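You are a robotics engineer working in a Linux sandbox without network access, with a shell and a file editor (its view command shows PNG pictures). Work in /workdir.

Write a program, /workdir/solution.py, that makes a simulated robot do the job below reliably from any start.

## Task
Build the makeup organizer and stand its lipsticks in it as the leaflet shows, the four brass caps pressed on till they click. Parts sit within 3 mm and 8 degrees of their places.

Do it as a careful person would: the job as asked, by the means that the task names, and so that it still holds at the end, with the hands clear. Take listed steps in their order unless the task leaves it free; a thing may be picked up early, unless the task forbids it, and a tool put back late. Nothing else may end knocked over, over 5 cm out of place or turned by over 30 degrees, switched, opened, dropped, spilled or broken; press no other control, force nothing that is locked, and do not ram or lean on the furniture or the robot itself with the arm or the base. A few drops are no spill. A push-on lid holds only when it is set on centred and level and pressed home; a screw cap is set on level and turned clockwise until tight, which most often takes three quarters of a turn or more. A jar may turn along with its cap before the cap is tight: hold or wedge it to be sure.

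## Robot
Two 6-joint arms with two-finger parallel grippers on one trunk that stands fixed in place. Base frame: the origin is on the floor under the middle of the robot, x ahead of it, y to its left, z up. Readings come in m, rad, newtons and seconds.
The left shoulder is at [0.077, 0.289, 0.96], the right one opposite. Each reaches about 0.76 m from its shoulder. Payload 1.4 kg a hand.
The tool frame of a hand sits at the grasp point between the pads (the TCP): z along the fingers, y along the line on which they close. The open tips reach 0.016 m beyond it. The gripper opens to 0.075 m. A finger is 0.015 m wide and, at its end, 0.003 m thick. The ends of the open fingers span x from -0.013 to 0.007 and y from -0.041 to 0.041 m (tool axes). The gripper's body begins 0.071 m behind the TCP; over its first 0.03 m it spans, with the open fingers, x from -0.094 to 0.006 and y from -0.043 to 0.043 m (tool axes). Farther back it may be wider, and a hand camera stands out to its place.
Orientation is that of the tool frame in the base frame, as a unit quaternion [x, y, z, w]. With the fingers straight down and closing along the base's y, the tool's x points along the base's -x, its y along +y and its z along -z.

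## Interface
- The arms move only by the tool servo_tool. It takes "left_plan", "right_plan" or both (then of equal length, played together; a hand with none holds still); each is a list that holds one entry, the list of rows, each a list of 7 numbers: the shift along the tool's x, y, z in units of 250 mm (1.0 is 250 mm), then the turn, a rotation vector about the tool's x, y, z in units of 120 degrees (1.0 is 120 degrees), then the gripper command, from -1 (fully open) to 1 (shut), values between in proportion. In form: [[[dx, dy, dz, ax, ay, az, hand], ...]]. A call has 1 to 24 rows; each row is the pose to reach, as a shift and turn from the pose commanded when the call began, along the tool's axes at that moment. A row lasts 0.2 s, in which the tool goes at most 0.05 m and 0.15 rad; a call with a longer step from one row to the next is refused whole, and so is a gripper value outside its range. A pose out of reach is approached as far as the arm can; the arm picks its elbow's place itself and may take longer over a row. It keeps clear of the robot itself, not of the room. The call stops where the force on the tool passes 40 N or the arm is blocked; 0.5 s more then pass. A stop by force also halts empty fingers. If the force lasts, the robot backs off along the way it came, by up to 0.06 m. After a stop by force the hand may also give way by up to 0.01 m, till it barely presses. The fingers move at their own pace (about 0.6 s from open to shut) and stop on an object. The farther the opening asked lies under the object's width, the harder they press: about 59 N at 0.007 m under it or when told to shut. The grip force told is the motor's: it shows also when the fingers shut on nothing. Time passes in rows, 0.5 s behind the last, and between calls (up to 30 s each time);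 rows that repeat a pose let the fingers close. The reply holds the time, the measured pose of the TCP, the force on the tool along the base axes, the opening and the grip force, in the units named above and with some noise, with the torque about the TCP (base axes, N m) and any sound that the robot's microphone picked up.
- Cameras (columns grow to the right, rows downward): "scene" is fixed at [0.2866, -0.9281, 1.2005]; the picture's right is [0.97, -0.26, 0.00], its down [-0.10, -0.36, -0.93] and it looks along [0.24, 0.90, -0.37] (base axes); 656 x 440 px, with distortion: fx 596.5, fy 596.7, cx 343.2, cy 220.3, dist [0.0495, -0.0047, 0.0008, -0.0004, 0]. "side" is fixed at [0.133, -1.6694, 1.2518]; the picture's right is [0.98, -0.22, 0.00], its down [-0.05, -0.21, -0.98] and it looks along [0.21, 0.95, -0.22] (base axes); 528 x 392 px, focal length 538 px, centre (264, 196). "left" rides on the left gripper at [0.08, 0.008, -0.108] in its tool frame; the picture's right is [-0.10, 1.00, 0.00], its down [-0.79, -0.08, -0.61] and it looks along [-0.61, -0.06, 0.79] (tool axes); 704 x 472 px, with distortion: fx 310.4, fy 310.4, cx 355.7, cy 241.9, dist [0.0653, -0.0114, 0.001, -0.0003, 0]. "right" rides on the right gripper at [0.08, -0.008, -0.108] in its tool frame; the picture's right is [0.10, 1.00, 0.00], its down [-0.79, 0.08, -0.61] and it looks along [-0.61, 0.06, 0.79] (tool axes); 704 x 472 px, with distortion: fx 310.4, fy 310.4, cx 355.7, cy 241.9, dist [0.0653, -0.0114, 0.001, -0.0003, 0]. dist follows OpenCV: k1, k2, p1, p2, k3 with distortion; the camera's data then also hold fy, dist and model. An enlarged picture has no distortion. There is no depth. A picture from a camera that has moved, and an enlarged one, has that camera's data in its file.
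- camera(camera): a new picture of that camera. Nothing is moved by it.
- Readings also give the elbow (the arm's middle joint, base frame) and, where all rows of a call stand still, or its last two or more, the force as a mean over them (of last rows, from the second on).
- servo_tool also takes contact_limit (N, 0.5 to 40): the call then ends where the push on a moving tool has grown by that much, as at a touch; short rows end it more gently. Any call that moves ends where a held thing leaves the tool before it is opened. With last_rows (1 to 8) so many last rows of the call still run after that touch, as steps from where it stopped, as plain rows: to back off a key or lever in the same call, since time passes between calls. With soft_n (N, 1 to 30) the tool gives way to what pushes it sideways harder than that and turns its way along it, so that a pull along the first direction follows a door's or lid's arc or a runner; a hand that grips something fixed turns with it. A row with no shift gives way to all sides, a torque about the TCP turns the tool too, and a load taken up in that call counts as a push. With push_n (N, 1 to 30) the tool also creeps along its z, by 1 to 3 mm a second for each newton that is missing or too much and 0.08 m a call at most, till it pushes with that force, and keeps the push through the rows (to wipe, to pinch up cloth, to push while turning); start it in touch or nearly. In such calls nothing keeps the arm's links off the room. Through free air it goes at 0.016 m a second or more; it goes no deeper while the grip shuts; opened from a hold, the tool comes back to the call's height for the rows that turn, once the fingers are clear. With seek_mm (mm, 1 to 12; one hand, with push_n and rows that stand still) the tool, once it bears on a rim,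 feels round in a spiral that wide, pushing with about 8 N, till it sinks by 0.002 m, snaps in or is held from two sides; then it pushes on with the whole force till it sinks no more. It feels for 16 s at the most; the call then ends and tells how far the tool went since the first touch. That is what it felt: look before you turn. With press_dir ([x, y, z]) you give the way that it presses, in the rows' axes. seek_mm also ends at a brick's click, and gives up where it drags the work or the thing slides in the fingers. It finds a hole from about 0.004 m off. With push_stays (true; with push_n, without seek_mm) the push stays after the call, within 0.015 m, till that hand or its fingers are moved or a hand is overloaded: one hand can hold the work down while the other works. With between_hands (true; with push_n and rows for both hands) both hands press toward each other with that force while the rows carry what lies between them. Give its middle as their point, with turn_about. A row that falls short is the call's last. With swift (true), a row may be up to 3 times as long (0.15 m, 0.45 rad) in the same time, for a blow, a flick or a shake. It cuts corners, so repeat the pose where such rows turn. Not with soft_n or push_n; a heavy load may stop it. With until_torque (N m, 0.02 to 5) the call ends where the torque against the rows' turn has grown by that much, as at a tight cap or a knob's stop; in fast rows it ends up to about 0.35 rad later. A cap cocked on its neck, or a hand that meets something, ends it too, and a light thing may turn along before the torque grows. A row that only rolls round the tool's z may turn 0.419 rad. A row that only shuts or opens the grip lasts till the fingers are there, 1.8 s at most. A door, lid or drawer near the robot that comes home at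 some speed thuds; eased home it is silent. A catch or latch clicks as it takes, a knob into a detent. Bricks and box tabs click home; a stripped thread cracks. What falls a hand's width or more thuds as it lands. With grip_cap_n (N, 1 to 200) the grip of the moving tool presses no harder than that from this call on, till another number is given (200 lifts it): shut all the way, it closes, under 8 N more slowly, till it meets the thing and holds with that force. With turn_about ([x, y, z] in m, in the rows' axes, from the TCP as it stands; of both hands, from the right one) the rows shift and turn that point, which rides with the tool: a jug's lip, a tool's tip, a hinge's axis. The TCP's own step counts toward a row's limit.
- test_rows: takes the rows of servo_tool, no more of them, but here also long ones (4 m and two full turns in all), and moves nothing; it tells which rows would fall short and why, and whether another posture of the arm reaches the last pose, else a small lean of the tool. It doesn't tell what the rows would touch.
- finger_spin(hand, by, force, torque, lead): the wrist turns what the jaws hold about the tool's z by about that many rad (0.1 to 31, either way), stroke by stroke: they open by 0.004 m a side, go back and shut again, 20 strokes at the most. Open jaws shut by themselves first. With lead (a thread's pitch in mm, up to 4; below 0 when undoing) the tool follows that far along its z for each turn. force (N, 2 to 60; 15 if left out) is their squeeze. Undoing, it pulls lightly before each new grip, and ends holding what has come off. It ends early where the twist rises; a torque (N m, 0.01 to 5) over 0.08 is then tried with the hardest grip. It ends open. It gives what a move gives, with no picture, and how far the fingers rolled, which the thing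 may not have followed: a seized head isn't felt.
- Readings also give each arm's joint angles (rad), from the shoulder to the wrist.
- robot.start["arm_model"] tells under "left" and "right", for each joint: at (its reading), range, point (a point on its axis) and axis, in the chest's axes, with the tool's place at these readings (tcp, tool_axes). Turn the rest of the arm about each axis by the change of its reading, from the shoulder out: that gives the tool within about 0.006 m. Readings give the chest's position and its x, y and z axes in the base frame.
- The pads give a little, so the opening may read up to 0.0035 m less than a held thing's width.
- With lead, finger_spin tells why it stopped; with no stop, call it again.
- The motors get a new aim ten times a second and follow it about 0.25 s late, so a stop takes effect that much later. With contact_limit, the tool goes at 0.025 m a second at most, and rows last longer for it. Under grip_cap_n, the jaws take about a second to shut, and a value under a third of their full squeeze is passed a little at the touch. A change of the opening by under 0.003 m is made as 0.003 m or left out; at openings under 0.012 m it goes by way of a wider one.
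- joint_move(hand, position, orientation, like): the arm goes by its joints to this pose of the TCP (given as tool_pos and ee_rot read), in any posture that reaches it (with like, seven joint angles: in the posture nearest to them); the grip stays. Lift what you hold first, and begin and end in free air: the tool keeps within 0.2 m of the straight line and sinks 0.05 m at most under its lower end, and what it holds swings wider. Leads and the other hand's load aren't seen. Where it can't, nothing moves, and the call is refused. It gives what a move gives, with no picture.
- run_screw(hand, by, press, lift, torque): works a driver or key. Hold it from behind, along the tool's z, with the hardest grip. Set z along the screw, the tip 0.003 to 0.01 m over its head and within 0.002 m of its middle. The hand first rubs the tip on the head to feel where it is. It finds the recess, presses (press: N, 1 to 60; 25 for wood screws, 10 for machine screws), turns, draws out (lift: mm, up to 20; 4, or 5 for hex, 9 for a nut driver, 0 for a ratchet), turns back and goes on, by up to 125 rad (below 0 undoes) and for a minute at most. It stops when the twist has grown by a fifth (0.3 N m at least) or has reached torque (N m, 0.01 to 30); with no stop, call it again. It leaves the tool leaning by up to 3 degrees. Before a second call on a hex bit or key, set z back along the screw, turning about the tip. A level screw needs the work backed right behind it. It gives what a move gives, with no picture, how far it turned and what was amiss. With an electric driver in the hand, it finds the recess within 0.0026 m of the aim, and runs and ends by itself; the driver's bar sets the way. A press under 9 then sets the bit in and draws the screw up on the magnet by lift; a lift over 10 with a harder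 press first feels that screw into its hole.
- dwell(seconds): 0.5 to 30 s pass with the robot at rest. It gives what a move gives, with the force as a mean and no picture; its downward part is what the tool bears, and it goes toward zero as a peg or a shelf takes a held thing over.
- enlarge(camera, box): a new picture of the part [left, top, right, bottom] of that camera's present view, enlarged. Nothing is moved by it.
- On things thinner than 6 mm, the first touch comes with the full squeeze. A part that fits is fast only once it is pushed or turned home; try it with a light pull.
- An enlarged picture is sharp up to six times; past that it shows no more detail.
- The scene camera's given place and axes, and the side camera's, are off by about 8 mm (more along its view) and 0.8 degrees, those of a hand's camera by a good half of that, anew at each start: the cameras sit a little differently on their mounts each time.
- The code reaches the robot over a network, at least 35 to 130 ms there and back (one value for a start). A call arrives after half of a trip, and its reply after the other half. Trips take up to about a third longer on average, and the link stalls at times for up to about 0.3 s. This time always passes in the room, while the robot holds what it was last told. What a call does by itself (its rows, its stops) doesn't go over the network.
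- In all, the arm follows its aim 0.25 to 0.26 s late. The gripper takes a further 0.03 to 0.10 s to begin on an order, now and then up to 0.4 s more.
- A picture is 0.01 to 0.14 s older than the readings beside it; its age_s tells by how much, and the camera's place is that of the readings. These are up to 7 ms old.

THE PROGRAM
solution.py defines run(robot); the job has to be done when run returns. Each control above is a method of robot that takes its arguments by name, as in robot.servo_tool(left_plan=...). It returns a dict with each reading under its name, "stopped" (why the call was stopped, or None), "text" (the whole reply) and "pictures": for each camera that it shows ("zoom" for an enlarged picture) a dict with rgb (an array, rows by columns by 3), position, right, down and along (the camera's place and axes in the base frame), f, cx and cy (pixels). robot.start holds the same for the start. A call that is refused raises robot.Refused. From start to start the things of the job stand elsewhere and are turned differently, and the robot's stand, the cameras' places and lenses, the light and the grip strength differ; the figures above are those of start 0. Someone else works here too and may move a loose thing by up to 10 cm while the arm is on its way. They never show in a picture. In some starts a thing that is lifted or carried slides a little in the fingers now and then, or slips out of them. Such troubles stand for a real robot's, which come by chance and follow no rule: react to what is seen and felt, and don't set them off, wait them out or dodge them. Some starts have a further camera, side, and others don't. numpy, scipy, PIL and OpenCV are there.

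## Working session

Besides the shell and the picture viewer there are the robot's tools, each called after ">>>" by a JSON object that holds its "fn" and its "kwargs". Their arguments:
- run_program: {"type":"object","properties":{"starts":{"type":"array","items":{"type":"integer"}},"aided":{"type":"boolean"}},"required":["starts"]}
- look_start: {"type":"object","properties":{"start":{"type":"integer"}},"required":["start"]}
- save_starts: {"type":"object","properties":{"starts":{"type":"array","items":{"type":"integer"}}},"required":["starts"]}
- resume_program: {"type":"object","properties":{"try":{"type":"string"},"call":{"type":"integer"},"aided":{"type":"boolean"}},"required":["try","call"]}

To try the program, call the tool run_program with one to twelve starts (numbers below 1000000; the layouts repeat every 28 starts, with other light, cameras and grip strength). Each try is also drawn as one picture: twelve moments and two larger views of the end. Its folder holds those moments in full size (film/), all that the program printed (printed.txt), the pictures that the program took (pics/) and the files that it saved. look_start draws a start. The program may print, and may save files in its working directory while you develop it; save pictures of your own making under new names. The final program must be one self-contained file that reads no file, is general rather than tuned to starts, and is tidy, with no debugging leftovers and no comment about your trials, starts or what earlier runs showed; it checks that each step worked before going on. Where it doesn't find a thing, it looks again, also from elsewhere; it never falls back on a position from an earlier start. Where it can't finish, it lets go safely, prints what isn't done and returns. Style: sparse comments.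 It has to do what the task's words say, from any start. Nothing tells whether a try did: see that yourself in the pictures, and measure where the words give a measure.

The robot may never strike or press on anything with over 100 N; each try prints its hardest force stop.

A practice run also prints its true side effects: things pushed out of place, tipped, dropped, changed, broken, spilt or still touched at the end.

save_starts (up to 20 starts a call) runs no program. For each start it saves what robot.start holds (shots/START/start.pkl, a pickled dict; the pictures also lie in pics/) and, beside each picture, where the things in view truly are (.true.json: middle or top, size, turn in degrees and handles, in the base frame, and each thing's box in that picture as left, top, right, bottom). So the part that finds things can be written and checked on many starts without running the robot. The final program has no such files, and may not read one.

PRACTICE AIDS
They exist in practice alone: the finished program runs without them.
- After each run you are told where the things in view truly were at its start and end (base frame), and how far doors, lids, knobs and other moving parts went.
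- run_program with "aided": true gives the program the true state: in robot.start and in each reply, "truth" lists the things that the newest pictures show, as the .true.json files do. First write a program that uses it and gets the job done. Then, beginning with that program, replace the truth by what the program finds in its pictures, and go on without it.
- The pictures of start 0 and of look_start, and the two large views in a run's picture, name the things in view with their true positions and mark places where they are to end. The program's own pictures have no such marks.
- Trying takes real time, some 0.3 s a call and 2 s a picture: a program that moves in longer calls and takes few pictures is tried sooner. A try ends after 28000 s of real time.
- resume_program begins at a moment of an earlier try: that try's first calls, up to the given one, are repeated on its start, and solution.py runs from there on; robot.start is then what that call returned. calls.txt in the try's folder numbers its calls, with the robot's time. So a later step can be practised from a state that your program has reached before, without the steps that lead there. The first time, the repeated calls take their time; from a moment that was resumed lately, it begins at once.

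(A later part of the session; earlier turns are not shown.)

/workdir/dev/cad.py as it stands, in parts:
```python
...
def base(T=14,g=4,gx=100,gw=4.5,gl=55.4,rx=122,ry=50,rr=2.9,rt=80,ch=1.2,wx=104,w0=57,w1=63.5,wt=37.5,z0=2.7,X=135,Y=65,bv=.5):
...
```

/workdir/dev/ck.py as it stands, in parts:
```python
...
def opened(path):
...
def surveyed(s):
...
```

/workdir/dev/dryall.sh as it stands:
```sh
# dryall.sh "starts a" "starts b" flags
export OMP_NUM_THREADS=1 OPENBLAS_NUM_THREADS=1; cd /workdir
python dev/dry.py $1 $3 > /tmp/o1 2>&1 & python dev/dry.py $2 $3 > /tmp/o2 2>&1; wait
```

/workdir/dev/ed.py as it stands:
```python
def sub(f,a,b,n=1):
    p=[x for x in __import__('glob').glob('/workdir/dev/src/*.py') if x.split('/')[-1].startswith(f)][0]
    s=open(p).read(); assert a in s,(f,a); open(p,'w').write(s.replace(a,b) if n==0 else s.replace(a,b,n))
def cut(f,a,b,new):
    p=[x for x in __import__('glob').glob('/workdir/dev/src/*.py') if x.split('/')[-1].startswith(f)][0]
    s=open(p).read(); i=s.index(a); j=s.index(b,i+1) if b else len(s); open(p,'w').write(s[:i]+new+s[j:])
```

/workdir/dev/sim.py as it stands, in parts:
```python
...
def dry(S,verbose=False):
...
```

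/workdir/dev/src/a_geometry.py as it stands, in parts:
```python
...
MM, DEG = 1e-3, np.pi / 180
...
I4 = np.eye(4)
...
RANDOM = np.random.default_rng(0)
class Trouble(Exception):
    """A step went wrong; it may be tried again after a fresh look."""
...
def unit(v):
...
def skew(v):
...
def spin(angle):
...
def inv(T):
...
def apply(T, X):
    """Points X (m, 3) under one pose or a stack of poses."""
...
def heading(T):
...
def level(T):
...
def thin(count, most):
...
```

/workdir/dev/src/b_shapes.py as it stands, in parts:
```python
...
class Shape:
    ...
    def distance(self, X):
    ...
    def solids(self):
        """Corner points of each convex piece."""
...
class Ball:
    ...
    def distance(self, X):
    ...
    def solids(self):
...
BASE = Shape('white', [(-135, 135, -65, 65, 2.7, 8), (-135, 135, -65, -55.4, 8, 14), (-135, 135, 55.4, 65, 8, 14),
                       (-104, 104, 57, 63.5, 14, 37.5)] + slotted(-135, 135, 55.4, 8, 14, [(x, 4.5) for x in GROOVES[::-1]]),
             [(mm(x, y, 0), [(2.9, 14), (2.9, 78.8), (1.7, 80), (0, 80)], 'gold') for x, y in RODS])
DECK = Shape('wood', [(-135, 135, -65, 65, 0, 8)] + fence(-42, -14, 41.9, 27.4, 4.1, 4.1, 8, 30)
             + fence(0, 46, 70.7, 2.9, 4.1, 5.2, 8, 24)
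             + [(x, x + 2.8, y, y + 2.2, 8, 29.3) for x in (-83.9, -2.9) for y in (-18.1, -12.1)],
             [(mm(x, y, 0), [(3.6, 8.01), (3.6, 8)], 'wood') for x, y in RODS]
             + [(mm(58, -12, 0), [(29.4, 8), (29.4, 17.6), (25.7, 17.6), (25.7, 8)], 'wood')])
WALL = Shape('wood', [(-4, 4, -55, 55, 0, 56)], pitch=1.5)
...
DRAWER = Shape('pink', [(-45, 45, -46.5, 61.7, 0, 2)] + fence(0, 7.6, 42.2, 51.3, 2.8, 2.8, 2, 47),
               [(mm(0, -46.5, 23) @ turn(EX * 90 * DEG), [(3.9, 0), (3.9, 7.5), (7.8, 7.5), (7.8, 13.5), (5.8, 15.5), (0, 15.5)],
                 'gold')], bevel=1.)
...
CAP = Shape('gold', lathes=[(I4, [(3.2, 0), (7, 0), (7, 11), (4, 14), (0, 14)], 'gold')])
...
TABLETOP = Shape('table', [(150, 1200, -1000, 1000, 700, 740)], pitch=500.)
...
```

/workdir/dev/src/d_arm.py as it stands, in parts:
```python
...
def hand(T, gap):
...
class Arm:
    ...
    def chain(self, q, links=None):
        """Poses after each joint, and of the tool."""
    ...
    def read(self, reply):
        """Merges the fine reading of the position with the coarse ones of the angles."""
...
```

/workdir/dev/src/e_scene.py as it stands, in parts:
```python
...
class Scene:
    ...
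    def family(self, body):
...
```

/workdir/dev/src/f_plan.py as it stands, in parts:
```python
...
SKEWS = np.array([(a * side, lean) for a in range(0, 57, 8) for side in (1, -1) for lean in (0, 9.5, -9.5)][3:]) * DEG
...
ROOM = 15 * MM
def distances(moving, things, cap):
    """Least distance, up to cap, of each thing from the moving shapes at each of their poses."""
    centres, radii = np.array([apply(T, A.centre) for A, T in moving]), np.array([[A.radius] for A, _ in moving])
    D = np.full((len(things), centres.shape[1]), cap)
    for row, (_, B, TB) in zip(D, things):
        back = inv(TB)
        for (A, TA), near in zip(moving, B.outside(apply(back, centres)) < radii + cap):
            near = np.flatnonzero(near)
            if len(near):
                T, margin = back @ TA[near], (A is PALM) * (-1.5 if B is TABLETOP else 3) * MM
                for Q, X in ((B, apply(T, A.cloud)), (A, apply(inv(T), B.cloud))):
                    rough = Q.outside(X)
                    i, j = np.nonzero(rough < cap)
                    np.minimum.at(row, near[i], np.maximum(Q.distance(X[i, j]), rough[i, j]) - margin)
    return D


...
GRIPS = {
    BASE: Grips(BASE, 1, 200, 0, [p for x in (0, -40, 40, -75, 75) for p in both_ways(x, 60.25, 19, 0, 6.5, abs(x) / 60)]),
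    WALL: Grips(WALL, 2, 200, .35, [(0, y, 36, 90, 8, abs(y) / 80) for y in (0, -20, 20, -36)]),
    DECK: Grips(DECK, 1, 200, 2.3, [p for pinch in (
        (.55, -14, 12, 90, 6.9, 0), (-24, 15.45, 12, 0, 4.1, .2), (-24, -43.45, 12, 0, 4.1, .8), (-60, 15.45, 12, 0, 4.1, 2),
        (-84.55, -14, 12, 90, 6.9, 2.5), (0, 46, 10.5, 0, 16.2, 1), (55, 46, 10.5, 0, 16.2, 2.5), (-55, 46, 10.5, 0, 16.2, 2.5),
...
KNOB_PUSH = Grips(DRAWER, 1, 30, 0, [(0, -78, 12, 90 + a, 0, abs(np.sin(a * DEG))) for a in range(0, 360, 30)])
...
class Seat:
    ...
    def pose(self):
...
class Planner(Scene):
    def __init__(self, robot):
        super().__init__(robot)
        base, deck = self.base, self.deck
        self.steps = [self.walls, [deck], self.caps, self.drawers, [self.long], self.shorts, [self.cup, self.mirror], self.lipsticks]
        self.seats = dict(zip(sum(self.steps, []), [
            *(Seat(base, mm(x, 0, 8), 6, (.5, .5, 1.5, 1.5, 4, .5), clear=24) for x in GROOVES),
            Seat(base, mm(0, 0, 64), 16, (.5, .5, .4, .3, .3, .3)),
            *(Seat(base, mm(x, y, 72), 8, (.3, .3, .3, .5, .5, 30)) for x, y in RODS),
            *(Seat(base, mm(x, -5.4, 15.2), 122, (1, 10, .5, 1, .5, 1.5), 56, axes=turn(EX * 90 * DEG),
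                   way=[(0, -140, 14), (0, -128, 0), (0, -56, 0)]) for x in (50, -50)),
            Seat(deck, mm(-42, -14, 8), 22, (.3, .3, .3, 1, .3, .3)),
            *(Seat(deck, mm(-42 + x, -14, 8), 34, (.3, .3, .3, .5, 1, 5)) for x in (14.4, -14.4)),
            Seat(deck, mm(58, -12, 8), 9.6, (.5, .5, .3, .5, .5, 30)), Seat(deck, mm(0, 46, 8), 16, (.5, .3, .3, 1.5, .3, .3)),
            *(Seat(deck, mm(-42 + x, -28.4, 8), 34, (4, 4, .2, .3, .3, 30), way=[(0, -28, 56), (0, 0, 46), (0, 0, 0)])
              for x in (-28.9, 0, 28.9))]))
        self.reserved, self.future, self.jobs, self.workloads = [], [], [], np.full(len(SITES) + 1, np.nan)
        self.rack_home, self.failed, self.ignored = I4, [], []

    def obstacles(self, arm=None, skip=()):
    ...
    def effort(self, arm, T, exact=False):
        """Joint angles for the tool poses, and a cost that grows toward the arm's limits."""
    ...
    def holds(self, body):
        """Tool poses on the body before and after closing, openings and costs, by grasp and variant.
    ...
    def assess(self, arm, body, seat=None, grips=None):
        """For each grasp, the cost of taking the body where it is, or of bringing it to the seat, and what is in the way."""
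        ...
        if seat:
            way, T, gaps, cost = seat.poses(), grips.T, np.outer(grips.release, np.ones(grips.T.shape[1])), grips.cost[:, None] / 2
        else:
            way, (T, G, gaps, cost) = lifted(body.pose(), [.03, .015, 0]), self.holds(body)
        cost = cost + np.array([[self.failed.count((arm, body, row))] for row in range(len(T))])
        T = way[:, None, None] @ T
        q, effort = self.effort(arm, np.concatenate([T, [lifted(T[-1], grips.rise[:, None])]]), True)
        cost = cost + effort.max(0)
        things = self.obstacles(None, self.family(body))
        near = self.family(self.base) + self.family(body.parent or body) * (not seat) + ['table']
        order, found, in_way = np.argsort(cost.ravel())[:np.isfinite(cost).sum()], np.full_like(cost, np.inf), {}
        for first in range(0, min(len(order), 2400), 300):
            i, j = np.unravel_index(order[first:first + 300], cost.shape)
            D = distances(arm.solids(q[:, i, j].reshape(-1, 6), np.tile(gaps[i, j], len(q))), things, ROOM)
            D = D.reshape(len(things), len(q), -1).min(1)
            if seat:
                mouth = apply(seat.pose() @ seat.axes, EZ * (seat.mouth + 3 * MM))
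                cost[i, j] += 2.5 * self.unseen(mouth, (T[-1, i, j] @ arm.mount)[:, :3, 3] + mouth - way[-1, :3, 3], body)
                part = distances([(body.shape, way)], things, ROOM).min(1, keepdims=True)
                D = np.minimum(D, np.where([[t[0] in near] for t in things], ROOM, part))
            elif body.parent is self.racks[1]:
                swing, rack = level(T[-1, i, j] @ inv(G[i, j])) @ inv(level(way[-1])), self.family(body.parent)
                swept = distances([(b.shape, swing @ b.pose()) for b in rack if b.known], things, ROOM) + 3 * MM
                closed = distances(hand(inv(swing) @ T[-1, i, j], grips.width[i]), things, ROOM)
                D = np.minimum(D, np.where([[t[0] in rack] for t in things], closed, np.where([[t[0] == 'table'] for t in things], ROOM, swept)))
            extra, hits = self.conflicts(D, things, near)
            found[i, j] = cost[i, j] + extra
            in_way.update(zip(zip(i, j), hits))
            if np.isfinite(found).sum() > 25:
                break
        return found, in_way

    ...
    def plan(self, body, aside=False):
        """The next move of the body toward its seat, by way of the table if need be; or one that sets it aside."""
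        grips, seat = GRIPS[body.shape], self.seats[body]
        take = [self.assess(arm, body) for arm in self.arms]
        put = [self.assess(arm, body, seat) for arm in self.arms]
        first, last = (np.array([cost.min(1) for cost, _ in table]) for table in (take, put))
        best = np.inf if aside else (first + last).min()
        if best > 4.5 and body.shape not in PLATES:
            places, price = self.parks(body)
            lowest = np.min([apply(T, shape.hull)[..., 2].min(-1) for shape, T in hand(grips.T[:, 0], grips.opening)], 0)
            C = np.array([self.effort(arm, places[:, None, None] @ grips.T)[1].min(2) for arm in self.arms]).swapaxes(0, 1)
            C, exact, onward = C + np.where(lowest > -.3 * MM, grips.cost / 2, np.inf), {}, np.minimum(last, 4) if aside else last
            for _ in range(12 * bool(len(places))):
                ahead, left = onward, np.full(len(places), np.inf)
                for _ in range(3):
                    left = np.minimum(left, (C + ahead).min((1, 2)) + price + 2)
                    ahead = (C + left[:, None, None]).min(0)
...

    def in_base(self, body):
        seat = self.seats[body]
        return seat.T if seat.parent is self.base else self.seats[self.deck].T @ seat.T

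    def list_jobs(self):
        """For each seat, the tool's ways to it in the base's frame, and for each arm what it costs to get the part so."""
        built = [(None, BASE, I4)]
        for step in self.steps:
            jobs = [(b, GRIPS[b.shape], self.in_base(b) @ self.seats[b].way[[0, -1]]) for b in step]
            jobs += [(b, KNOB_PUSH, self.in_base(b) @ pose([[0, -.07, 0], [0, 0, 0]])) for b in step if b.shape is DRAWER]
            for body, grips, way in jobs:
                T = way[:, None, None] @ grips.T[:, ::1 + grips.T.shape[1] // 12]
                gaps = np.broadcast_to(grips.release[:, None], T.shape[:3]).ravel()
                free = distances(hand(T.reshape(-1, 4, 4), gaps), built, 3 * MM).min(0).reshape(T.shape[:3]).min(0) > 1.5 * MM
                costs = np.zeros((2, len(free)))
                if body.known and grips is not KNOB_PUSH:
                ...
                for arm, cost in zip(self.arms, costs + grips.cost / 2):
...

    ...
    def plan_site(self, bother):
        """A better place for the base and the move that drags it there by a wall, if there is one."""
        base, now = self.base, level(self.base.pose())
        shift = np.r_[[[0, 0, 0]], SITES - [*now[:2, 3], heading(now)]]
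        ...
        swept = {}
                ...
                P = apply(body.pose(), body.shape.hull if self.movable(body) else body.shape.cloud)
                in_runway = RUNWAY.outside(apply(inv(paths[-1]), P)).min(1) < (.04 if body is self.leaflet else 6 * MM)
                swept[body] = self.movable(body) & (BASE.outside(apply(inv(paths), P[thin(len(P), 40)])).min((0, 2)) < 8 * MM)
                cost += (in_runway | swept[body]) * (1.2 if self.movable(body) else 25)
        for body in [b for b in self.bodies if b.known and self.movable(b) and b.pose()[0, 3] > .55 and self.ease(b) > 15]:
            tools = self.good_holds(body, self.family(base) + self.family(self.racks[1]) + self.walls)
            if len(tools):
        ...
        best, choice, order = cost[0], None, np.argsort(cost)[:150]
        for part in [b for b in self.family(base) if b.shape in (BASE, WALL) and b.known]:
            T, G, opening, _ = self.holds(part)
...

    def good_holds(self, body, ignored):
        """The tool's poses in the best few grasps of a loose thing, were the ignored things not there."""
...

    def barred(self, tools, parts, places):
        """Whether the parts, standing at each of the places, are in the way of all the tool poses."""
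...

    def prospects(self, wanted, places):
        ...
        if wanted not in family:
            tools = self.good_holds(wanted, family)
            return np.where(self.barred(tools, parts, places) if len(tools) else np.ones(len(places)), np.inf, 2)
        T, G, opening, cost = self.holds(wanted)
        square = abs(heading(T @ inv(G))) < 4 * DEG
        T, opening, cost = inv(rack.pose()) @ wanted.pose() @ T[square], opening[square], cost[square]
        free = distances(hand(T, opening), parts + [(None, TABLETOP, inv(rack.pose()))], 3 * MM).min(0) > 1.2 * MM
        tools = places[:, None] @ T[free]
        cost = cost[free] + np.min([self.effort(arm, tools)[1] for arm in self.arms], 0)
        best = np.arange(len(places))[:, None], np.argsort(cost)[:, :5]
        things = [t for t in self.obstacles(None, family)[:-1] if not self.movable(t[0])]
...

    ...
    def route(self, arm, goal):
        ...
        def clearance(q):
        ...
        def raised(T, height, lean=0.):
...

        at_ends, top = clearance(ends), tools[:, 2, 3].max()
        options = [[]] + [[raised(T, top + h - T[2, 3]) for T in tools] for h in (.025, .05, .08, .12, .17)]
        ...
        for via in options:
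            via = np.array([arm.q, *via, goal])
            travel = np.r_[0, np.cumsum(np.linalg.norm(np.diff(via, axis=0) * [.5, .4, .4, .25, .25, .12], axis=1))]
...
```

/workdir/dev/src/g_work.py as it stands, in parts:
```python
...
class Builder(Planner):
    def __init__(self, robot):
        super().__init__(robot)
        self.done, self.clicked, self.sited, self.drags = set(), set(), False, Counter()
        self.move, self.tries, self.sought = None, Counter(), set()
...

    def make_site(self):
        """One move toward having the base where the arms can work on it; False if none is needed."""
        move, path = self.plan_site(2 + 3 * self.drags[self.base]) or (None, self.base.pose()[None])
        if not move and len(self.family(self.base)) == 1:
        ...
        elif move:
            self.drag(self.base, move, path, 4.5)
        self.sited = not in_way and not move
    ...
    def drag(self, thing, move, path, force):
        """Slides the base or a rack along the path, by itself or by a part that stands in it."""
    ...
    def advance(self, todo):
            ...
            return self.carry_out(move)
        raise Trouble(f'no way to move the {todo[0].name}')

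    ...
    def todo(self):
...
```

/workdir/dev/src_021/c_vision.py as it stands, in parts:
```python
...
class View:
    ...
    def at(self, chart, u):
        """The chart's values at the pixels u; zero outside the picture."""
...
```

```bash
cd /workdir; sed -n 85,135p dev/src/b_shapes.py; cat > /tmp/t.py <<'E'
exec(open('/workdir/dev/ck.py').read())
S,F=opened('/workdir/runs/028_start2/ck90.pkl')
c=max(S.caps,key=lambda c:c.pose()[0,3])
g=GRIPS[CAP]; a=S.arms[1]
cost,w=S.assess(a,c); i,j=np.unravel_index(cost.argmin(),cost.shape); print(i,j,w[i,j])
T=c.pose()@g.T[i,j]; print(T, c.pose())
q,e=S.effort(a,T[None],True); print(q,e,a.chain(q)[6])
things=S.obstacles(None,[c]); print(distances(a.solids(q,g.opening[i]),things,ROOM).T/MM)
E
python /tmp/t.py
```

```text
    def outline(self, eye):
        """The edges that show from the eye: point, tangent, outward normal (zero on creases), id, colour."""
        E = self.edges
        facing = np.einsum('ikj,ij->ik', E[:, 6:12].reshape(-1, 2, 3), unit(eye - E[:, :3]))
        front = facing > np.where((E[:, [7, 10]] < 0) & (facing[:, ::-1] <= 0) & (self is MIRROR), .3, 0)
        E, rim = E[front.any(1)], (front[:, :1] ^ front[:, 1:])[front.any(1)]
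        both = E[:, 6:9] + E[:, 9:12]
        out = unit(np.cross(E[:, 3:6], eye - E[:, :3]))
        out *= np.sign((out * both).sum(1, keepdims=True))
        rounded = self.bevel * (np.where(rim, out, unit(both)) - both) * (E[:, 12:13] < 12 * len(self.boxes))
        rows = [np.hstack([E[:, :3] + rounded, E[:, 3:6], out * rim, E[:, 12:]])]
        for T, profile, colour in self.lathes:
            e = apply(inv(T), eye)
            for (r0, h0), (r1, h1) in zip(profile, profile[1:]):
                c = (r0 + (e[2] - h0) * (r1 - r0) / (h1 - h0)) / np.hypot(e[0], e[1]) if h1 > h0 + MM else 1
                for a in np.arctan2(e[1], e[0]) + np.arccos(c) * np.array([1, -1]) if abs(c) < 1 else ():
                    u = np.array([np.cos(a), np.sin(a), 0])
                    A, B = apply(T, np.array([u * r0 + EZ * h0, u * r1 + EZ * h1]))
                    P = segment(A, B, 1.2 * MM)
                    tail = [*unit(B - A), *T[:3, :3] @ u, len(self.rows) + len(rows), NAMES.index(colour)]
                    rows.append(np.hstack([P, np.tile(tail, (len(P), 1))]))
        return np.vstack(rows)

    def hides(self, eye, X, grow=0.):
        """Which of the points X lie behind this shape."""
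        d = X - eye
        far = 1 - (MM + 2 * grow) / np.linalg.norm(d, axis=1)
        with np.errstate(all='ignore'):
            slope = np.tensordot(d, self.planes[..., :3], (1, 2))
            t = -(self.planes[..., :3] @ eye + self.planes[..., 3] + self.bevel * .45 + .05 * MM - grow) / slope
            enter, leave = np.where(slope < 0, t, 0).max(2), np.where(slope >= 0, t, 9).min(2)
            hit = ((enter < leave) & (enter > 0) & (enter < far[:, None])).any(1)
            for T, profile, _ in self.lathes:
                e, u = apply(inv(T), eye), d @ T[:3, :3]
                for (r0, h0), (r1, h1) in zip(profile, profile[1:]):
                    if h0 == h1:
                        t = (h0 - e[2]) / u[:, 2]
                        r = np.hypot(e[0] + t * u[:, 0], e[1] + t * u[:, 1])
                        hit |= (t > 0) & (t < far) & (r > min(r0, r1)) & (r < max(r0, r1) - .1 * MM + grow)
                        continue
                    k = (r1 - r0) / (h1 - h0)
                    r, w = r0 + (grow - .1 * MM) * np.sign(h1 - h0) + k * (e[2] - h0), k * u[:, 2]
                    a, b, c = u[:, 0] ** 2 + u[:, 1] ** 2 - w * w, u[:, :2] @ e[:2] - r * w, e[:2] @ e[:2] - r * r
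                    for t in (-b + np.sqrt(b * b - a * c) * np.array([[1], [-1]])) / a:
                        h = e[2] + t * u[:, 2]
                        hit |= (t > 0) & (t < far) & (h > min(h0, h1)) & (h < max(h0, h1))
        return hit

    def outside(self, X):
        """Distance of the points from the bounding box."""
        return np.linalg.norm(np.maximum(np.maximum(self.low - X, X - self.high), 0), axis=-1)
32 3 []
[[-0.24 -0.71  0.66  0.7 ]
 [-0.24  0.71  0.66  0.02]
 [-0.94  0.   -0.34  0.76]
 [ 0.    0.    0.    1.  ]] [[ 1.    0.    0.    0.71]
 [-0.    1.    0.    0.03]
 [-0.   -0.    1.    0.74]
 [ 0.    0.    0.    1.  ]]
[[ 0.39  1.51  0.66 -0.25  1.2  -0.11]] [2.44] [[[-0.24 -0.71  0.66  0.7 ]
  [-0.24  0.71  0.66  0.02]
  [-0.94  0.   -0.34  0.76]
  [ 0.    0.    0.    1.  ]]]
[[ 4.98 15.   15.   15.   15.   15.   15.   13.8  15.   15.   15.   15.   15.   15.   15.   15.   15.   15.   15.   15.   15.   15.   15.   15.    1.5 ]]
```

```bash
cd /workdir; PYTHONPATH=dev python - <<'E'
from ed import *
sub('f_',"(-1.5 if B is TABLETOP else 3)","(-.6 if B is TABLETOP else 3)")
E
time sh dev/dryall.sh "0 1 3 4 5" "6 10 11 13 14" "-w"; cat /tmp/o1 /tmp/o2
```

```text
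Still running in the background as job /tmp/bash_jobs.1000/7de92dfea6ed (pid 10537).
```

```bash
cat /tmp/o1 /tmp/o2 | cut -c1-200
```

```text
0 ok                                 moves 26 parks 5 drags 1 base 0.46 -0.04 -90 rack 8 mm -39 deg worst 2.3 mirror ri  181s
1 no way to move the long divider    moves 16 parks 3 drags 1 base 0.46 0.08 -49 rack 0 mm 0 deg worst 1.5 cap left   163s
    rack for long divider now inf best 40.0 tried 9 of 447/796
site: stay 25.8 best 25.8 ideal 25.8
site: stay 25.8 best 25.8 ideal 25.8
    long divider [ 0.59 -0.13] left min inf n 390 {'deck': 378, 'wall': 335, 'drawer': 291, 'base': 303, 'mirror': 285, 'table': 194, 'cap': 257, 'wall rack': 17}
    long divider seat left min 0.2 n 37 {'red lipstick': 6}
    long divider [ 0.59 -0.13] right min 1.2 n 300 {'mirror': 177, 'short divider': 102, 'wall rack': 40, 'table': 7, 'deck': 9, 'cap': 6, 'wall': 5, 'drawer': 3, 'base': 3}
    long divider seat right min inf n 0 {}
3 ok                                 moves 24 parks 3 drags 1 base 0.48 0.06 169 rack 10 mm -39 deg worst 3.6 red lipst  142s
4 no way to move the mirror          moves 20 parks 3 drags 1 base 0.46 -0.08 -89 rack 11 mm 31 deg worst 3.4 cup right  142s
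    rack for mirror now inf best 40.0 tried 9 of 330/330
site: stay 21.6 best 21.6 ideal 21.6
site: stay 21.6 best 21.6 ideal 21.6
    mirror [ 0.71 -0.27] left min inf n 0 {}
    mirror seat left min 1.0 n 34 {}
    mirror [ 0.71 -0.27] right min 1.4 n 300 {'leaflet': 42, 'deck': 6, 'cap': 4}
    mirror seat right min 0.6 n 65 {}
5 no way to move the deck            moves 11 parks 7 drags 1 base 0.46 0.08 -69 rack 0 mm 0 deg worst 2.0 wall left  100s
site: stay 68.9 best 31.5 ideal 31.1 left wall [0.46 0.08] -70 []
site: stay 28.2 best 28.2 ideal 28.2
    deck [0.72 0.55] left min 2.0 n 11 {'table': 4}
    deck seat left min 0.2 n 88 {}
    deck [0.72 0.55] right min inf n 0 {}
    deck seat right min 0.4 n 20 {}
6 ok                                 moves 26 parks 5 drags 1 base 0.46 -0.04 -90 rack 14 mm -55 deg worst 3.1 long divi  143s
10 no way to move the mirror          moves 21 parks 4 drags 1 base 0.46 -0.02 -89 rack 2 mm 7 deg worst 2.0 cap left   128s
    rack for mirror now inf best 40.0 tried 9 of 342/342
site: stay 40.5 best 25.2 ideal 24.9 right wall [ 0.46 -0.02] -90 []
site: stay 22.1 best 22.1 ideal 22.1
    mirror [ 0.68 -0.29] left min inf n 0 {}
    mirror seat left min 0.9 n 43 {}
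    mirror [ 0.68 -0.29] right min 1.3 n 300 {'cap': 3, 'deck': 5}
    mirror seat right min 0.7 n 52 {}
11 ok                                 moves 22 parks 3 drags 1 base 0.48 0.24 -69 rack 0 mm 0 deg worst 4.6 cap right  58s
13 ok                                 moves 25 parks 4 drags 1 base 0.42 -0.04 -179 rack 1 mm -31 deg worst 5.7 cap left   149s
14 ok                                 moves 23 parks 2 drags 1 base 0.46 -0.00 -79 rack 5 mm -15 deg worst 2.5 mirror ri  95s
```

```bash
cd /workdir; export OMP_NUM_THREADS=1; cat > /tmp/p.py <<'E'
exec(open('/workdir/dev/ck.py').read())
import cProfile,pstats
S=surveyed(14); S.drags=Counter(); S.jobs=[]; S.workloads[:]=np.nan
p=cProfile.Profile(); p.enable(); print(dry(S)); p.disable()
pstats.Stats(p).sort_stats('cumtime').print_stats(32)
E
python /tmp/p.py | cut -c1-150 | tail -40; sed -n 135,150p dev/src/b_shapes.py; sed -n 1,60p dev/src/a_geometry.py
```

```text
         13277701 function calls (13256333 primitive calls) in 110.040 seconds

   Ordered by: cumulative time
   List reduced from 410 to 32 due to restriction <32>

   ncalls  tottime  percall  cumtime  percall filename:lineno(function)
        1    0.001    0.001  110.255  110.255 <string>:18(dry)
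       23    0.006    0.000  110.248    4.793 /workdir/dev/src/g_work.py:354(advance)
      337    0.160    0.000   66.052    0.196 /workdir/dev/src/f_plan.py:181(assess)
      629    2.696    0.004   57.078    0.091 /workdir/dev/src/f_plan.py:17(distances)
        5    0.001    0.000   54.643   10.929 /workdir/dev/src/g_work.py:291(make_site)
    32779   19.744    0.001   36.628    0.001 /workdir/dev/src/b_shapes.py:133(outside)
        5    0.236    0.047   30.069    6.014 /workdir/dev/src/f_plan.py:324(plan_site)
    14497    1.331    0.000   27.785    0.002 /workdir/dev/src/d_arm.py:103(solve)
   412143   25.449    0.000   25.449    0.000 {method 'reduce' of 'numpy.ufunc' objects}
      638    0.171    0.000   25.238    0.040 /workdir/dev/src/f_plan.py:146(effort)
       20    0.038    0.002   22.777    1.139 /workdir/dev/src/f_plan.py:255(plan)
     2094    0.009    0.000   19.398    0.009 /workdir/dev/src/f_plan.py:149(<genexpr>)
    65388   16.204    0.000   16.404    0.000 /workdir/dev/src/a_geometry.py:74(apply)
        5    0.835    0.167   14.960    2.992 /workdir/dev/src/f_plan.py:318(workload)
       20    0.000    0.000   14.273    0.714 /workdir/dev/src/g_work.py:222(carry_out)
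       53    0.008    0.000   14.241    0.269 /workdir/dev/src/g_work.py:30(go)
        4    0.001    0.000   14.133    3.533 /workdir/dev/src/f_plan.py:458(shut_in)
6723/6653    0.004    0.000   14.123    0.002 {built-in method builtins.min}
       35    0.000    0.000   14.120    0.403 /workdir/dev/src/f_plan.py:460(takeable)
      105    0.003    0.000   14.119    0.134 /workdir/dev/src/f_plan.py:461(<genexpr>)
       53    0.234    0.004   14.038    0.265 /workdir/dev/src/f_plan.py:490(route)
    28899    6.316    0.000   13.818    0.000 /workdir/dev/src/d_arm.py:82(ideal_ik)
    30193    4.692    0.000   12.629    0.000 /workdir/dev/src/d_arm.py:74(chain)
    15854    1.715    0.000   11.837    0.001 /workdir/dev/src/b_shapes.py:137(distance)
    12826    0.281    0.000   10.299    0.001 /workdir/dev/src/f_plan.py:499(raised)
        2    0.001    0.000    9.936    4.968 /workdir/dev/src/g_work.py:246(set_aside)
    44755    4.416    0.000    8.755    0.000 /workdir/dev/src/a_geometry.py:46(turn)
       23    0.002    0.000    8.249    0.359 /workdir/dev/src/g_work.py:94(approach)
       21    0.000    0.000    7.354    0.350 <string>:11(pinch)
       21    0.001    0.000    7.354    0.350 /workdir/dev/src/g_work.py:109(pinch)
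       20    0.002    0.000    7.222    0.361 /workdir/dev/src/g_work.py:230(put_down)


        return np.linalg.norm(np.maximum(np.maximum(self.low - X, X - self.high), 0), axis=-1)

    def distance(self, X):
        d = (np.tensordot(X, self.planes[..., :3], (1, 2)) + self.planes[..., 3]).max(2).min(1, initial=1.)
        for T, profile, _ in self.lathes:
            P, h = apply(inv(T), X), profile[:, 1]
            radial = np.hypot(P[:, 0], P[:, 1]) - profile[:, 0].max()
            d = np.minimum(d, np.maximum(radial, abs(P[:, 2] - (h.max() + h.min()) / 2) - np.ptp(h) / 2))
        return d

    def solids(self):
        """Corner points of each convex piece."""
        ring = spin(np.arange(12) * 30 * DEG)[:, :3, 0]
        return self.corners + [apply(T, np.vstack([ring * r + EZ * h for r, h in p])) for T, p, _ in self.lathes]


"""Builds the makeup organizer of the leaflet and stands the lipsticks in it.

One Kalman filter holds the errors of the arms and cameras and the poses of all things. It is fed by fitting the
things' edges to the pictures. Grasps, regrasps and paths are planned on that model, and each step is checked in it.
"""
import itertools
from collections import Counter

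import cv2
import numpy as np
from scipy.spatial import ConvexHull
from scipy.spatial.transform import Rotation

MM, DEG = 1e-3, np.pi / 180
EX, EY, EZ = np.eye(3)
I4 = np.eye(4)
TABLE = 0.74
RANDOM = np.random.default_rng(0)


class Trouble(Exception):
    """A step went wrong; it may be tried again after a fresh look."""


class Stopped(Trouble):
    """A move of an arm ended early."""


# ---------------------------------------------------------------- rigid motions

def unit(v):
    return v / np.maximum(np.linalg.norm(v, axis=-1, keepdims=True), 1e-12)


def skew(v):
    return (np.asarray(v, float) @ np.array([[0, 0, 0, 0, 0, -1, 0, 1, 0], [0, 0, 1, 0, 0, 0, -1, 0, 0],
                                             [0, -1, 0, 1, 0, 0, 0, 0, 0]])).reshape(np.shape(v) + (3,))


def pose(p=(0, 0, 0), R=np.eye(3)):
    T = np.zeros(np.broadcast_shapes(np.shape(p)[:-1], np.shape(R)[:-2]) + (4, 4))
    T[..., :3, :3], T[..., :3, 3], T[..., 3, 3] = R, p, 1
    return T


def turn(v):
    K, a = skew(v), np.linalg.norm(v, axis=-1)[..., None, None] + 1e-12
    return pose(R=np.eye(3) + np.sin(a) / a * K + (1 - np.cos(a)) / a ** 2 * K @ K)


def spin(angle):
    return turn(np.multiply.outer(angle, EZ))


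def mm(x, y, z):
    return pose(np.array([x, y, z]) * MM)


def step(d):
    """The motion of a small twist: shift, then rotation vector."""
```

```bash
cd /workdir; sed -n 60,105p dev/src/a_geometry.py; sed -n 165,222p dev/src/b_shapes.py | cut -c1-200
```

```text
    """The motion of a small twist: shift, then rotation vector."""
    return pose(d[..., :3] + np.cross(d[..., 3:], d[..., :3]) / 2, turn(d[..., 3:])[..., :3, :3])


def twist(T):
    w = Rotation.from_matrix(T[..., :3, :3]).as_rotvec()
    return np.concatenate([T[..., :3, 3], w], -1)


def inv(T):
    R = np.swapaxes(T[..., :3, :3], -1, -2)
    return pose(-(R @ T[..., :3, 3:])[..., 0], R)


def apply(T, X):
    """Points X (m, 3) under one pose or a stack of poses."""
    return X @ np.swapaxes(T[..., :3, :3], -1, -2) + (T[..., None, :3, 3] if np.ndim(X) > 1 else T[..., :3, 3])


def adjoint(T):
    A = np.zeros((6, 6))
    A[:3, :3] = A[3:, 3:] = T[:3, :3]
    A[:3, 3:] = skew(T[:3, 3]) @ T[:3, :3]
    return A


def heading(T):
    return np.arctan2(T[..., 1, 0], T[..., 0, 0])


def level(T):
    return pose(T[..., :3, 3]) @ spin(heading(T))


def lifted(T, height):
    return pose(np.multiply.outer(height, EZ)) @ T


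def wrap(angle):
    return (angle + np.pi) % (2 * np.pi) - np.pi


def thin(count, most):
    return np.unique(np.linspace(0, count - 1, min(count, most)).astype(int))


def slotted(x0, x1, y, floor, top, slots):
    xs = [x0] + [x + s * half for x, half in slots for s in (-1, 1)] + [x1]
    return [(a, b, -y, y, floor, top) for a, b in zip(xs[::2], xs[1::2])]


def fence(x, y, a, b, wall_x, wall_y, z0, z1):
    return [(x - a - wall_x, x + a + wall_x, y - b - wall_y, y - b, z0, z1), (x - a - wall_x, x - a, y - b, y + b, z0, z1),
            (x - a - wall_x, x + a + wall_x, y + b, y + b + wall_y, z0, z1), (x + a, x + a + wall_x, y - b, y + b, z0, z1)]


def lipstick_shape(colour):
    return Shape(colour, lathes=[(I4, [(0, 0), (10, 0), (10, 23.5)], colour), (I4, [(10.3, 23.5), (10.3, 29)], 'gold'),
                                 (I4, [(10, 29), (10, 75.5), (9.4, 76), (0, 76)], colour)])


def finger_shape(side):
    """A finger about its inner face, in the tool's axes. Each section gives z, back x, front x and the two thicknesses."""
    sections = [(16, 7, -9, 3, 3), (-11, 7, -27, 6.3, 4), (-34, 7, -47, 16, 10), (-50, 7, -95, 25, 27), (-71, 7, -95, 29, 29)]
    rings = [[(x, y * side, z) for x, thick in ((back, a), (front, b)) for y in (0, thick)] for z, back, front, a, b in sections]
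    return Shape('dark', hulls=[a + b for a, b in zip(rings, rings[1:])], bevel=0)


def finger_edges():
    """The outline of the open fingers as the hand's camera sees it."""
    lines = [((6.05, 39.6, 11.85), (6.2, 43.4, -10), EX, (0, 1, .3)), ((6.25, 44.8, -14.7), (6.4, 55, -39.4), EX, (0, 1, .3)),
             ((-12.9, 36.8, 8), (-27.4, 36.8, -13), -EY, (-.82, 0, .57))]
    return Shape('dark', lines=[np.array(line) * [1, side, 1] for line in lines for side in (1, -1)], bevel=0)


# A part's frame is under its middle; x runs to the right as seen from the organizer's front, y to its back.
RODS = [(x, y) for y in (50, -50) for x in (122, -122)]
GROOVES = (100, 0, -100)
BASE = Shape('white', [(-135, 135, -65, 65, 2.7, 8), (-135, 135, -65, -55.4, 8, 14), (-135, 135, 55.4, 65, 8, 14),
                       (-104, 104, 57, 63.5, 14, 37.5)] + slotted(-135, 135, 55.4, 8, 14, [(x, 4.5) for x in GROOVES[::-1]]),
             [(mm(x, y, 0), [(2.9, 14), (2.9, 78.8), (1.7, 80), (0, 80)], 'gold') for x, y in RODS])
DECK = Shape('wood', [(-135, 135, -65, 65, 0, 8)] + fence(-42, -14, 41.9, 27.4, 4.1, 4.1, 8, 30)
             + fence(0, 46, 70.7, 2.9, 4.1, 5.2, 8, 24)
             + [(x, x + 2.8, y, y + 2.2, 8, 29.3) for x in (-83.9, -2.9) for y in (-18.1, -12.1)],
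             [(mm(x, y, 0), [(3.6, 8.01), (3.6, 8)], 'wood') for x, y in RODS]
             + [(mm(58, -12, 0), [(29.4, 8), (29.4, 17.6), (25.7, 17.6), (25.7, 8)], 'wood')])
WALL = Shape('wood', [(-4, 4, -55, 55, 0, 56)], pitch=1.5)
LONG = Shape('white', [(-41.5, 41.5, -1.5, 1.5, 0, 17)] + slotted(-41.5, 41.5, 1.5, 17, 34, [(-14.4, 1.8), (14.4, 1.8)]),
             bevel=.2, pitch=1.)
SHORT = Shape('white', [(-1.5, 1.5, -27, 27, 17, 34), (-1.5, 1.5, -27, -1.8, 0, 17), (-1.5, 1.5, 1.8, 27, 0, 17)],
              bevel=.2, pitch=1.)
MIRROR = Shape('pink', [(-70, 70, -2.5, 2.5, 0, 110)], pitch=1.5)
MIRROR.inner = MIRROR.inner[((abs(MIRROR.inner[:, 0]) > 64 * MM) | (MIRROR.inner[:, 2] > 104 * MM)) & (MIRROR.inner[:, 2] > 15 * MM)]
DRAWER = Shape('pink', [(-45, 45, -46.5, 61.7, 0, 2)] + fence(0, 7.6, 42.2, 51.3, 2.8, 2.8, 2, 47),
               [(mm(0, -46.5, 23) @ turn(EX * 90 * DEG), [(3.9, 0), (3.9, 7.5), (7.8, 7.5), (7.8, 13.5), (5.8, 15.5), (0, 15.5)],
                 'gold')], bevel=1.)
CUP = Shape('green', lathes=[(I4, [(0, 0), (25, 0), (25, 75), (22, 75), (22, 4), (0, 4)], 'green')])
CAP = Shape('gold', lathes=[(I4, [(3.2, 0), (7, 0), (7, 11), (4, 14), (0, 14)], 'gold')])
WALL_RACK = Shape('wood', [(-20, 190, -35, 35, 0, 5)]
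                  + slotted(-20, 190, 35, 5, 14.3, [(0, 5), (45, 5), (90, 5), (130, 2.3), (170, 2.3)]))
MIRROR_RACK = Shape('wood', [(-20, 60, -40, 40, 0, 5)] + slotted(-20, 60, 40, 5, 14.3, [(0, 2.3), (40, 3.4)]))
LEAFLET = Shape('white', [(-200, 200, 0, 3, 0, 300)], pitch=5.)
LEAFLET.colour = 'paper'
FINGERS = {side: finger_shape(side) for side in (1, -1)}
```

```bash
cd /workdir; PYTHONPATH=dev python - <<'E'
from ed import *
sub('a_',"    return v / np.maximum(np.linalg.norm(v, axis=-1, keepdims=True), 1e-12)","    return v / np.maximum(length(v), 1e-12)[..., None]")
sub('a_',"def unit(v):","def length(v):\n    return np.sqrt(np.einsum('...i,...i', v, v))\n\n\ndef unit(v):")
sub('a_',"K, a = skew(v), np.linalg.norm(v, axis=-1)[..., None, None] + 1e-12","K, a = skew(v), length(v)[..., None, None] + 1e-12")
sub('b_',"return np.linalg.norm(np.maximum(np.maximum(self.low - X, X - self.high), 0), axis=-1)","return length(np.maximum(abs(X - self.centre) - (self.high - self.centre), 0))")
sub('b_',"        d = (np.tensordot(X, self.planes[..., :3], (1, 2)) + self.planes[..., 3]).max(2).min(1, initial=1.)","        d = (self.planes[..., :3] @ X.T + self.planes[..., 3:]).max(1).min(0, initial=1.)")
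cut('f_',"                for Q, X in ((B, apply(T, A.cloud))","    return D\n","""                for P, Q, T in ((A, B, T), (B, A, inv(T))):
                    X = (T[:, :3].reshape(-1, 4) @ np.c_[P.cloud, np.ones(len(P.cloud))].T).reshape(len(T), 3, -1)
                    rough = np.maximum(abs(X - Q.centre[:, None]) - (Q.high - Q.centre)[:, None], 0)
                    rough = np.einsum('ijk,ijk->ik', rough, rough)
                    i, j = np.nonzero(rough < cap ** 2)
                    np.minimum.at(row, near[i], np.maximum(Q.distance(X[i, :, j]), np.sqrt(rough[i, j])) - margin)
""")
sub('f_',"""        things = self.obstacles(None, self.family(body))
        near =""","""        things = self.obstacles(None, self.family(body) if seat else [body])
        near =""")
cut('f_',"        order, found, in_way = np.argsort(cost.ravel())","            D = distances(arm.solids(q[:, i, j]","""        order, found, in_way = np.argsort(cost), np.full_like(cost, np.inf), {}
        for batch in np.split(order[:, :40], [2, 6, 16], 1):
            i, j = np.nonzero(np.take_along_axis(cost, batch, 1) < found.min(1, keepdims=True) - .4)
            j = batch[i, j]
            if not len(i):
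                break
""")
sub('f_',"""            if np.isfinite(found).sum() > 25:
                break
""","")
sub('f_',"""        put = [self.assess(arm, body, seat) for arm in self.arms]
        first, last =""","""        put = [self.assess(arm, body, seat) for arm in self.arms]
        if body is self.long and body.parent is self.mirror.parent is self.racks[1]:
            outlook = np.tile(self.mirror_outlook(), 2)
            take = [(cost + outlook, in_way) for cost, in_way in take]
        first, last =""")
sub('f_',"    def in_base(self, body):",'''    def mirror_outlook(self):
        """For each skew with which the long divider may be taken, a guess at the cost of then fitting the mirror."""
        mirror, pivot, angles = self.mirror, level(self.long.pose()), np.unique(SKEWS[:, 0])
        T, _, _, cost = self.holds(mirror)
        T = (pivot @ spin(angles) @ inv(pivot) @ mirror.pose())[:, None, None] @ T
        costs = [(self.effort(arm, T)[1] + cost).min(2) + self.assess(arm, mirror, self.seats[mirror])[0].min(1) for arm in self.arms]
        return np.interp(SKEWS[:, 0], angles, np.min(costs, (0, 2)).clip(0, 10))

    def in_base(self, body):''')
cut('f_',"    def list_jobs(self):","        base, now = self.base, level",'''    def list_jobs(self, urgent):
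        """For each seat and arm: the tool's ways to the seat in the base's frame, what it costs to get the part so,
        the tool's poses in getting it, and the cost of a way round by a regrasp or another move of the base."""
        built, away = [(None, BASE, I4)], self.family(self.base)
        for step in self.steps:
            left, away = [b for b in step if b not in self.done], away + step
            takes = {b: self.takes(b, away) for b in left if b.known and b not in self.family(self.base)}
            jobs = [(b, GRIPS[b.shape], self.in_base(b) @ self.seats[b].way[[0, -1]]) for b in left]
            jobs += [(b, KNOB_PUSH, self.in_base(b) @ pose([[0, -.07, 0], [0, 0, 0]])) for b in left if b.shape is DRAWER]
            for body, grips, way in jobs:
                T = way[:, None, None] @ grips.T[:, ::1 + grips.T.shape[1] // 12]
                gaps = np.broadcast_to(grips.release[:, None], T.shape[:3]).ravel()
                free = distances(hand(T.reshape(-1, 4, 4), gaps), built, 3 * MM).min(0).reshape(T.shape[:3]).min(0) > 1.5 * MM
                detour = 50 if body in urgent else 20 if body.parent is self.racks[0] else 9 if body.parent else 5 if body is self.deck else 2.5
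                for k, arm in enumerate(self.arms):
                    cost, tools = np.zeros(len(free)), np.zeros((0, 4, 4))
                    if body in takes and grips is not KNOB_PUSH:
                        cost = np.min([takes[b][k].min(1) for b in takes if b.shape is body.shape], 0)
                        tools = self.best_holds(body, takes[body][k:k + 1]) if detour > 5 else tools
                    i, j = np.nonzero(free)
                    pick = np.argsort(cost[i] + RANDOM.uniform(0, 6, len(i)))[:200]
                    pick = np.r_[pick[:40], thin(len(i), 40)]
                    yield arm, T[:, i[pick], j[pick]], cost[i[pick]], grips.cost[i[pick]] / 2, tools, detour
            built += [(None, b.shape, self.in_base(b)) for b in step if b.shape is not CAP]

    def workload(self, B):
        """For each pose of the base, the cost of bringing the parts to their seats."""
        costs, organizer = [], [(None, BASE, I4), (None, DECK, self.seats[self.deck].T)]
        for arm, T, take, hold, tools, detour in self.jobs:
            take = take + 50 * self.barred(tools, organizer, B)[:, None] if len(tools) else take
            put = self.effort(arm, B[:, None, None] @ T)[1].max(1) * 2 + hold
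            costs.append((put + np.minimum(take, detour)).min(1, initial=25 + detour))
        return np.minimum(costs[::2], costs[1::2]).sum(0) + 50 * (.455 - B[:, 0, 3]).clip(0)

    def plan_site(self, bother, urgent):
        """A better place for the base and the move that drags it there by one of its parts, if there is one."""
        if urgent or not self.jobs:
            self.jobs, self.workloads[:] = list(self.list_jobs(urgent)), np.nan
''')
sub('f_',"(.04 if body is self.leaflet else 6 * MM)\n","(.04 if body is self.leaflet else 6 * MM)\n                in_runway &= not self.done.issuperset(self.drawers)\n")
sub('f_',"tools = self.good_holds(body, self.family(base) + self.family(self.racks[1]) + self.walls)","tools = self.best_holds(body, self.takes(body, self.family(base) + self.family(self.racks[1]) + self.walls))")
sub('f_',"if b.shape in (BASE, WALL) and b.known]","if b.shape in (BASE, WALL, DECK) and b.known]")
cut('f_',"    def good_holds(self","    def barred(",'''    def takes(self, body, ignored):
        """The costs of the arms' grasps of the body, were the ignored things not there."""
        self.ignored = ignored
        costs = np.array([self.assess(arm, body)[0] for arm in self.arms])
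        self.ignored = []
        return costs

    def best_holds(self, body, costs):
        """The tool's poses in the few grasps that cost least."""
        _, i, j = np.unravel_index(np.argsort(costs.ravel())[:min((costs < 15).sum(), 4)], costs.shape)
        return body.pose() @ self.holds(body)[0][i, j]

''')
sub('f_',"tools = self.good_holds(wanted, family)","tools = self.best_holds(wanted, self.takes(wanted, family))")
cut('f_',"        T, G, opening, cost = self.holds(wanted)\n        square","        best = np.arange(len(places))",'''        T, G, opening, cost = self.holds(wanted)
        i, j = np.nonzero(abs(heading(T @ inv(G))) < 4 * DEG)
        T = inv(rack.pose()) @ wanted.pose() @ T[i, j]
        free = distances(hand(T, opening[i, j]), parts + [(None, TABLETOP, inv(rack.pose()))], 3 * MM).min(0) > 1.2 * MM
        i, j, tools = i[free], j[free], places[:, None] @ T[free]
        cost = cost[i, j] + np.min([self.effort(arm, tools)[1] + self.assess(arm, wanted, self.seats[wanted])[0].min(1)[i] for arm in self.arms], 0)
''')
cut('f_',"        at_ends, top = clearance(ends)","            via = np.array([arm.q, *via, goal])",'''        def options():
            yield []
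            for h in (.025, .05, .08, .12, .17):
                yield [raised(T, top + h - T[2, 3]) for T in tools]
            for h, lean in itertools.product((.1, .16, .22, .28), (0, .35)):
                yield [raised(tools[0], .05), *(raised(T, top + h - T[2, 3], lean) for T in tools), raised(tools[1], .05)]
            for _ in range(50):
                yield [raised(pose(RANDOM.normal(size=3) * size) @ T, h, RANDOM.normal() * size * 6) for T, size, h in
                       zip(tools[[0, 0, 1, 1]], (.015, .06, .06, .015), (.04, .16, .16, .04))]

        at_ends, top, best = clearance(ends), tools[:, 2, 3].max(), (-np.inf, None)
        for via in options():
''')
sub('f_',"self.rack_home, self.failed, self.ignored = I4, [], []","self.rack_home, self.failed, self.ignored, self.done = I4, [], [], set()")
sub('g_',"self.done, self.clicked, self.sited, self.drags = set(), set(), False, Counter()","self.clicked, self.sited, self.drags = set(), False, Counter()")
sub('g_',"    def make_site(self):","    def make_site(self, urgent=()):")
sub('g_',"self.plan_site(2 + 3 * self.drags[self.base]) or","self.plan_site(2 + 3 * self.drags[self.base], urgent) or")
sub('g_',"self.drag(self.base, move, path, 4.5)","self.drag(self.base, move, path, 4.5 + .8 * sum(GRIPS[b.shape].weight for b in self.family(self.base)[1:]))")
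sub('g_',"        raise Trouble(f'no way to move the {todo[0].name}')","        if not self.make_site(todo):\n            raise Trouble(f'no way to move the {todo[0].name}')")
E
grep -n "def cut" -A8 dev/ed.py; export OMP_NUM_THREADS=1; python /tmp/p.py | cut -c1-150 | tail -42 | head -30
```

```text
4:def cut(f,a,b,new):
5-    p=[x for x in __import__('glob').glob('/workdir/dev/src/*.py') if x.split('/')[-1].startswith(f)][0]
6-    s=open(p).read(); i=s.index(a); j=s.index(b,i+1) if b else len(s); open(p,'w').write(s[:i]+new+s[j:])Traceback (most recent call last):
  File "/tmp/p.py", line 4, in <module>
    p=cProfile.Profile(); p.enable(); print(dry(S)); p.disable()
                                            ~~~^^^
  File "<string>", line 25, in dry
  File "/workdir/dev/src/g_work.py", line 356, in advance
    if not self.sited and self.deck.parent is None and self.make_site():
                                                       ~~~~~~~~~~~~~~^^
  File "/workdir/dev/src/g_work.py", line 293, in make_site
    move, path = self.plan_site(2 + 3 * self.drags[self.base], urgent) or (None, self.base.pose()[None])
                 ~~~~~~~~~~~~~~^^^^^^^^^^^^^^^^^^^^^^^^^^^^^^^^^^^^^^^
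  File "/workdir/dev/src/f_plan.py", line 348, in plan_site
    self.jobs, self.workloads[:] = list(self.list_jobs(urgent)), np.nan
                                   ~~~~^^^^^^^^^^^^^^^^^^^^^^^^
  File "/workdir/dev/src/f_plan.py", line 317, in list_jobs
    takes = {b: self.takes(b, away) for b in left if b.known and b not in self.family(self.base)}
                ~~~~~~~~~~^^^^^^^^^
  File "/workdir/dev/src/f_plan.py", line 408, in takes
    costs = np.array([self.assess(arm, body)[0] for arm in self.arms])
                      ~~~~~~~~~~~^^^^^^^^^^^
  File "/workdir/dev/src/f_plan.py", line 202, in assess
    D = distances(arm.solids(q[:, i, j].reshape(-1, 6), np.tile(gaps[i, j], len(q))), things, ROOM)
  File "/workdir/dev/src/f_plan.py", line 29, in distances
    rough = np.maximum(abs(X - Q.centre[:, None]) - (Q.high - Q.centre)[:, None], 0)
                                                     ^^^^^^
AttributeError: 'Ball' object has no attribute 'high'
```

```bash
cd /workdir; grep -n "class Ball" -A14 dev/src/b_shapes.py; grep -n "Ball" dev/src/*.py | head
```

```text
151:class Ball:
152-    """A piece of an arm."""
153-    centre, radius = np.zeros(3), 46 * MM
154-    cloud = unit(np.array([p for p in itertools.product((-1, 0, 1), repeat=3) if any(p)])) * radius
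155-
156-    def distance(self, X):
157-        return np.linalg.norm(X, axis=-1) - self.radius
158-
159-    outside = distance
160-
161-    def solids(self):
162-        return [self.cloud]
163-
164-
165-def slotted(x0, x1, y, floor, top, slots):
dev/src/b_shapes.py:151:class Ball:
dev/src/b_shapes.py:230:BALL = Ball()
```

```bash
cd /workdir; PYTHONPATH=dev python - <<'E'
from ed import *
sub('b_',"    centre, radius = np.zeros(3), 46 * MM\n","    centre, high, radius = np.zeros(3), np.full(3, 46 * MM), 46 * MM\n")
sub('b_',"return np.linalg.norm(X, axis=-1) - self.radius","return length(X) - self.radius")
E
export OMP_NUM_THREADS=1; python /tmp/p.py | cut -c1-150 | tail -42 | head -30
```

```text
ok                                 moves 23 parks 2 drags 1 base 0.46 -0.00 -79 rack 0 mm -15 deg worst 3.7 long divi  74s
         9378336 function calls (9355903 primitive calls) in 73.533 seconds

   Ordered by: cumulative time
   List reduced from 429 to 32 due to restriction <32>

   ncalls  tottime  percall  cumtime  percall filename:lineno(function)
        1    0.001    0.001   73.749   73.749 <string>:18(dry)
       23    0.008    0.000   73.743    3.206 /workdir/dev/src/g_work.py:354(advance)
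        5    0.001    0.000   45.116    9.023 /workdir/dev/src/g_work.py:291(make_site)
      375    0.233    0.001   37.197    0.099 /workdir/dev/src/f_plan.py:183(assess)
        5    0.114    0.023   35.386    7.077 /workdir/dev/src/f_plan.py:345(plan_site)
      598    0.252    0.000   34.592    0.058 /workdir/dev/src/f_plan.py:148(effort)
     2453    1.754    0.001   28.326    0.012 /workdir/dev/src/d_arm.py:103(solve)
     2536    0.012    0.000   27.462    0.011 /workdir/dev/src/f_plan.py:151(<genexpr>)
     1054    8.343    0.008   23.529    0.022 /workdir/dev/src/f_plan.py:17(distances)
        5    1.047    0.209   19.057    3.811 /workdir/dev/src/f_plan.py:336(workload)
     4417    7.282    0.002   13.438    0.003 /workdir/dev/src/d_arm.py:82(ideal_ik)
     5879    5.603    0.001   13.363    0.002 /workdir/dev/src/d_arm.py:74(chain)
       20    0.031    0.002   11.603    0.580 /workdir/dev/src/f_plan.py:258(plan)
    71109    7.789    0.000    8.001    0.000 /workdir/dev/src/a_geometry.py:78(apply)
     7974    4.846    0.001    7.933    0.001 /workdir/dev/src/a_geometry.py:50(turn)
    26119    4.595    0.000    7.496    0.000 /workdir/dev/src/b_shapes.py:133(outside)
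        4    0.001    0.000    6.428    1.607 /workdir/dev/src/f_plan.py:486(shut_in)
     6708    0.003    0.000    6.419    0.001 {built-in method builtins.min}
       35    0.000    0.000    6.416    0.183 /workdir/dev/src/f_plan.py:488(takeable)
      105    0.003    0.000    6.415    0.061 /workdir/dev/src/f_plan.py:489(<genexpr>)
   192607    5.939    0.000    5.939    0.000 {method 'reduce' of 'numpy.ufunc' objects}
       20    0.000    0.000    5.759    0.288 /workdir/dev/src/g_work.py:222(carry_out)
       19    0.002    0.000    4.964    0.261 /workdir/dev/src/f_plan.py:397(ease)
```

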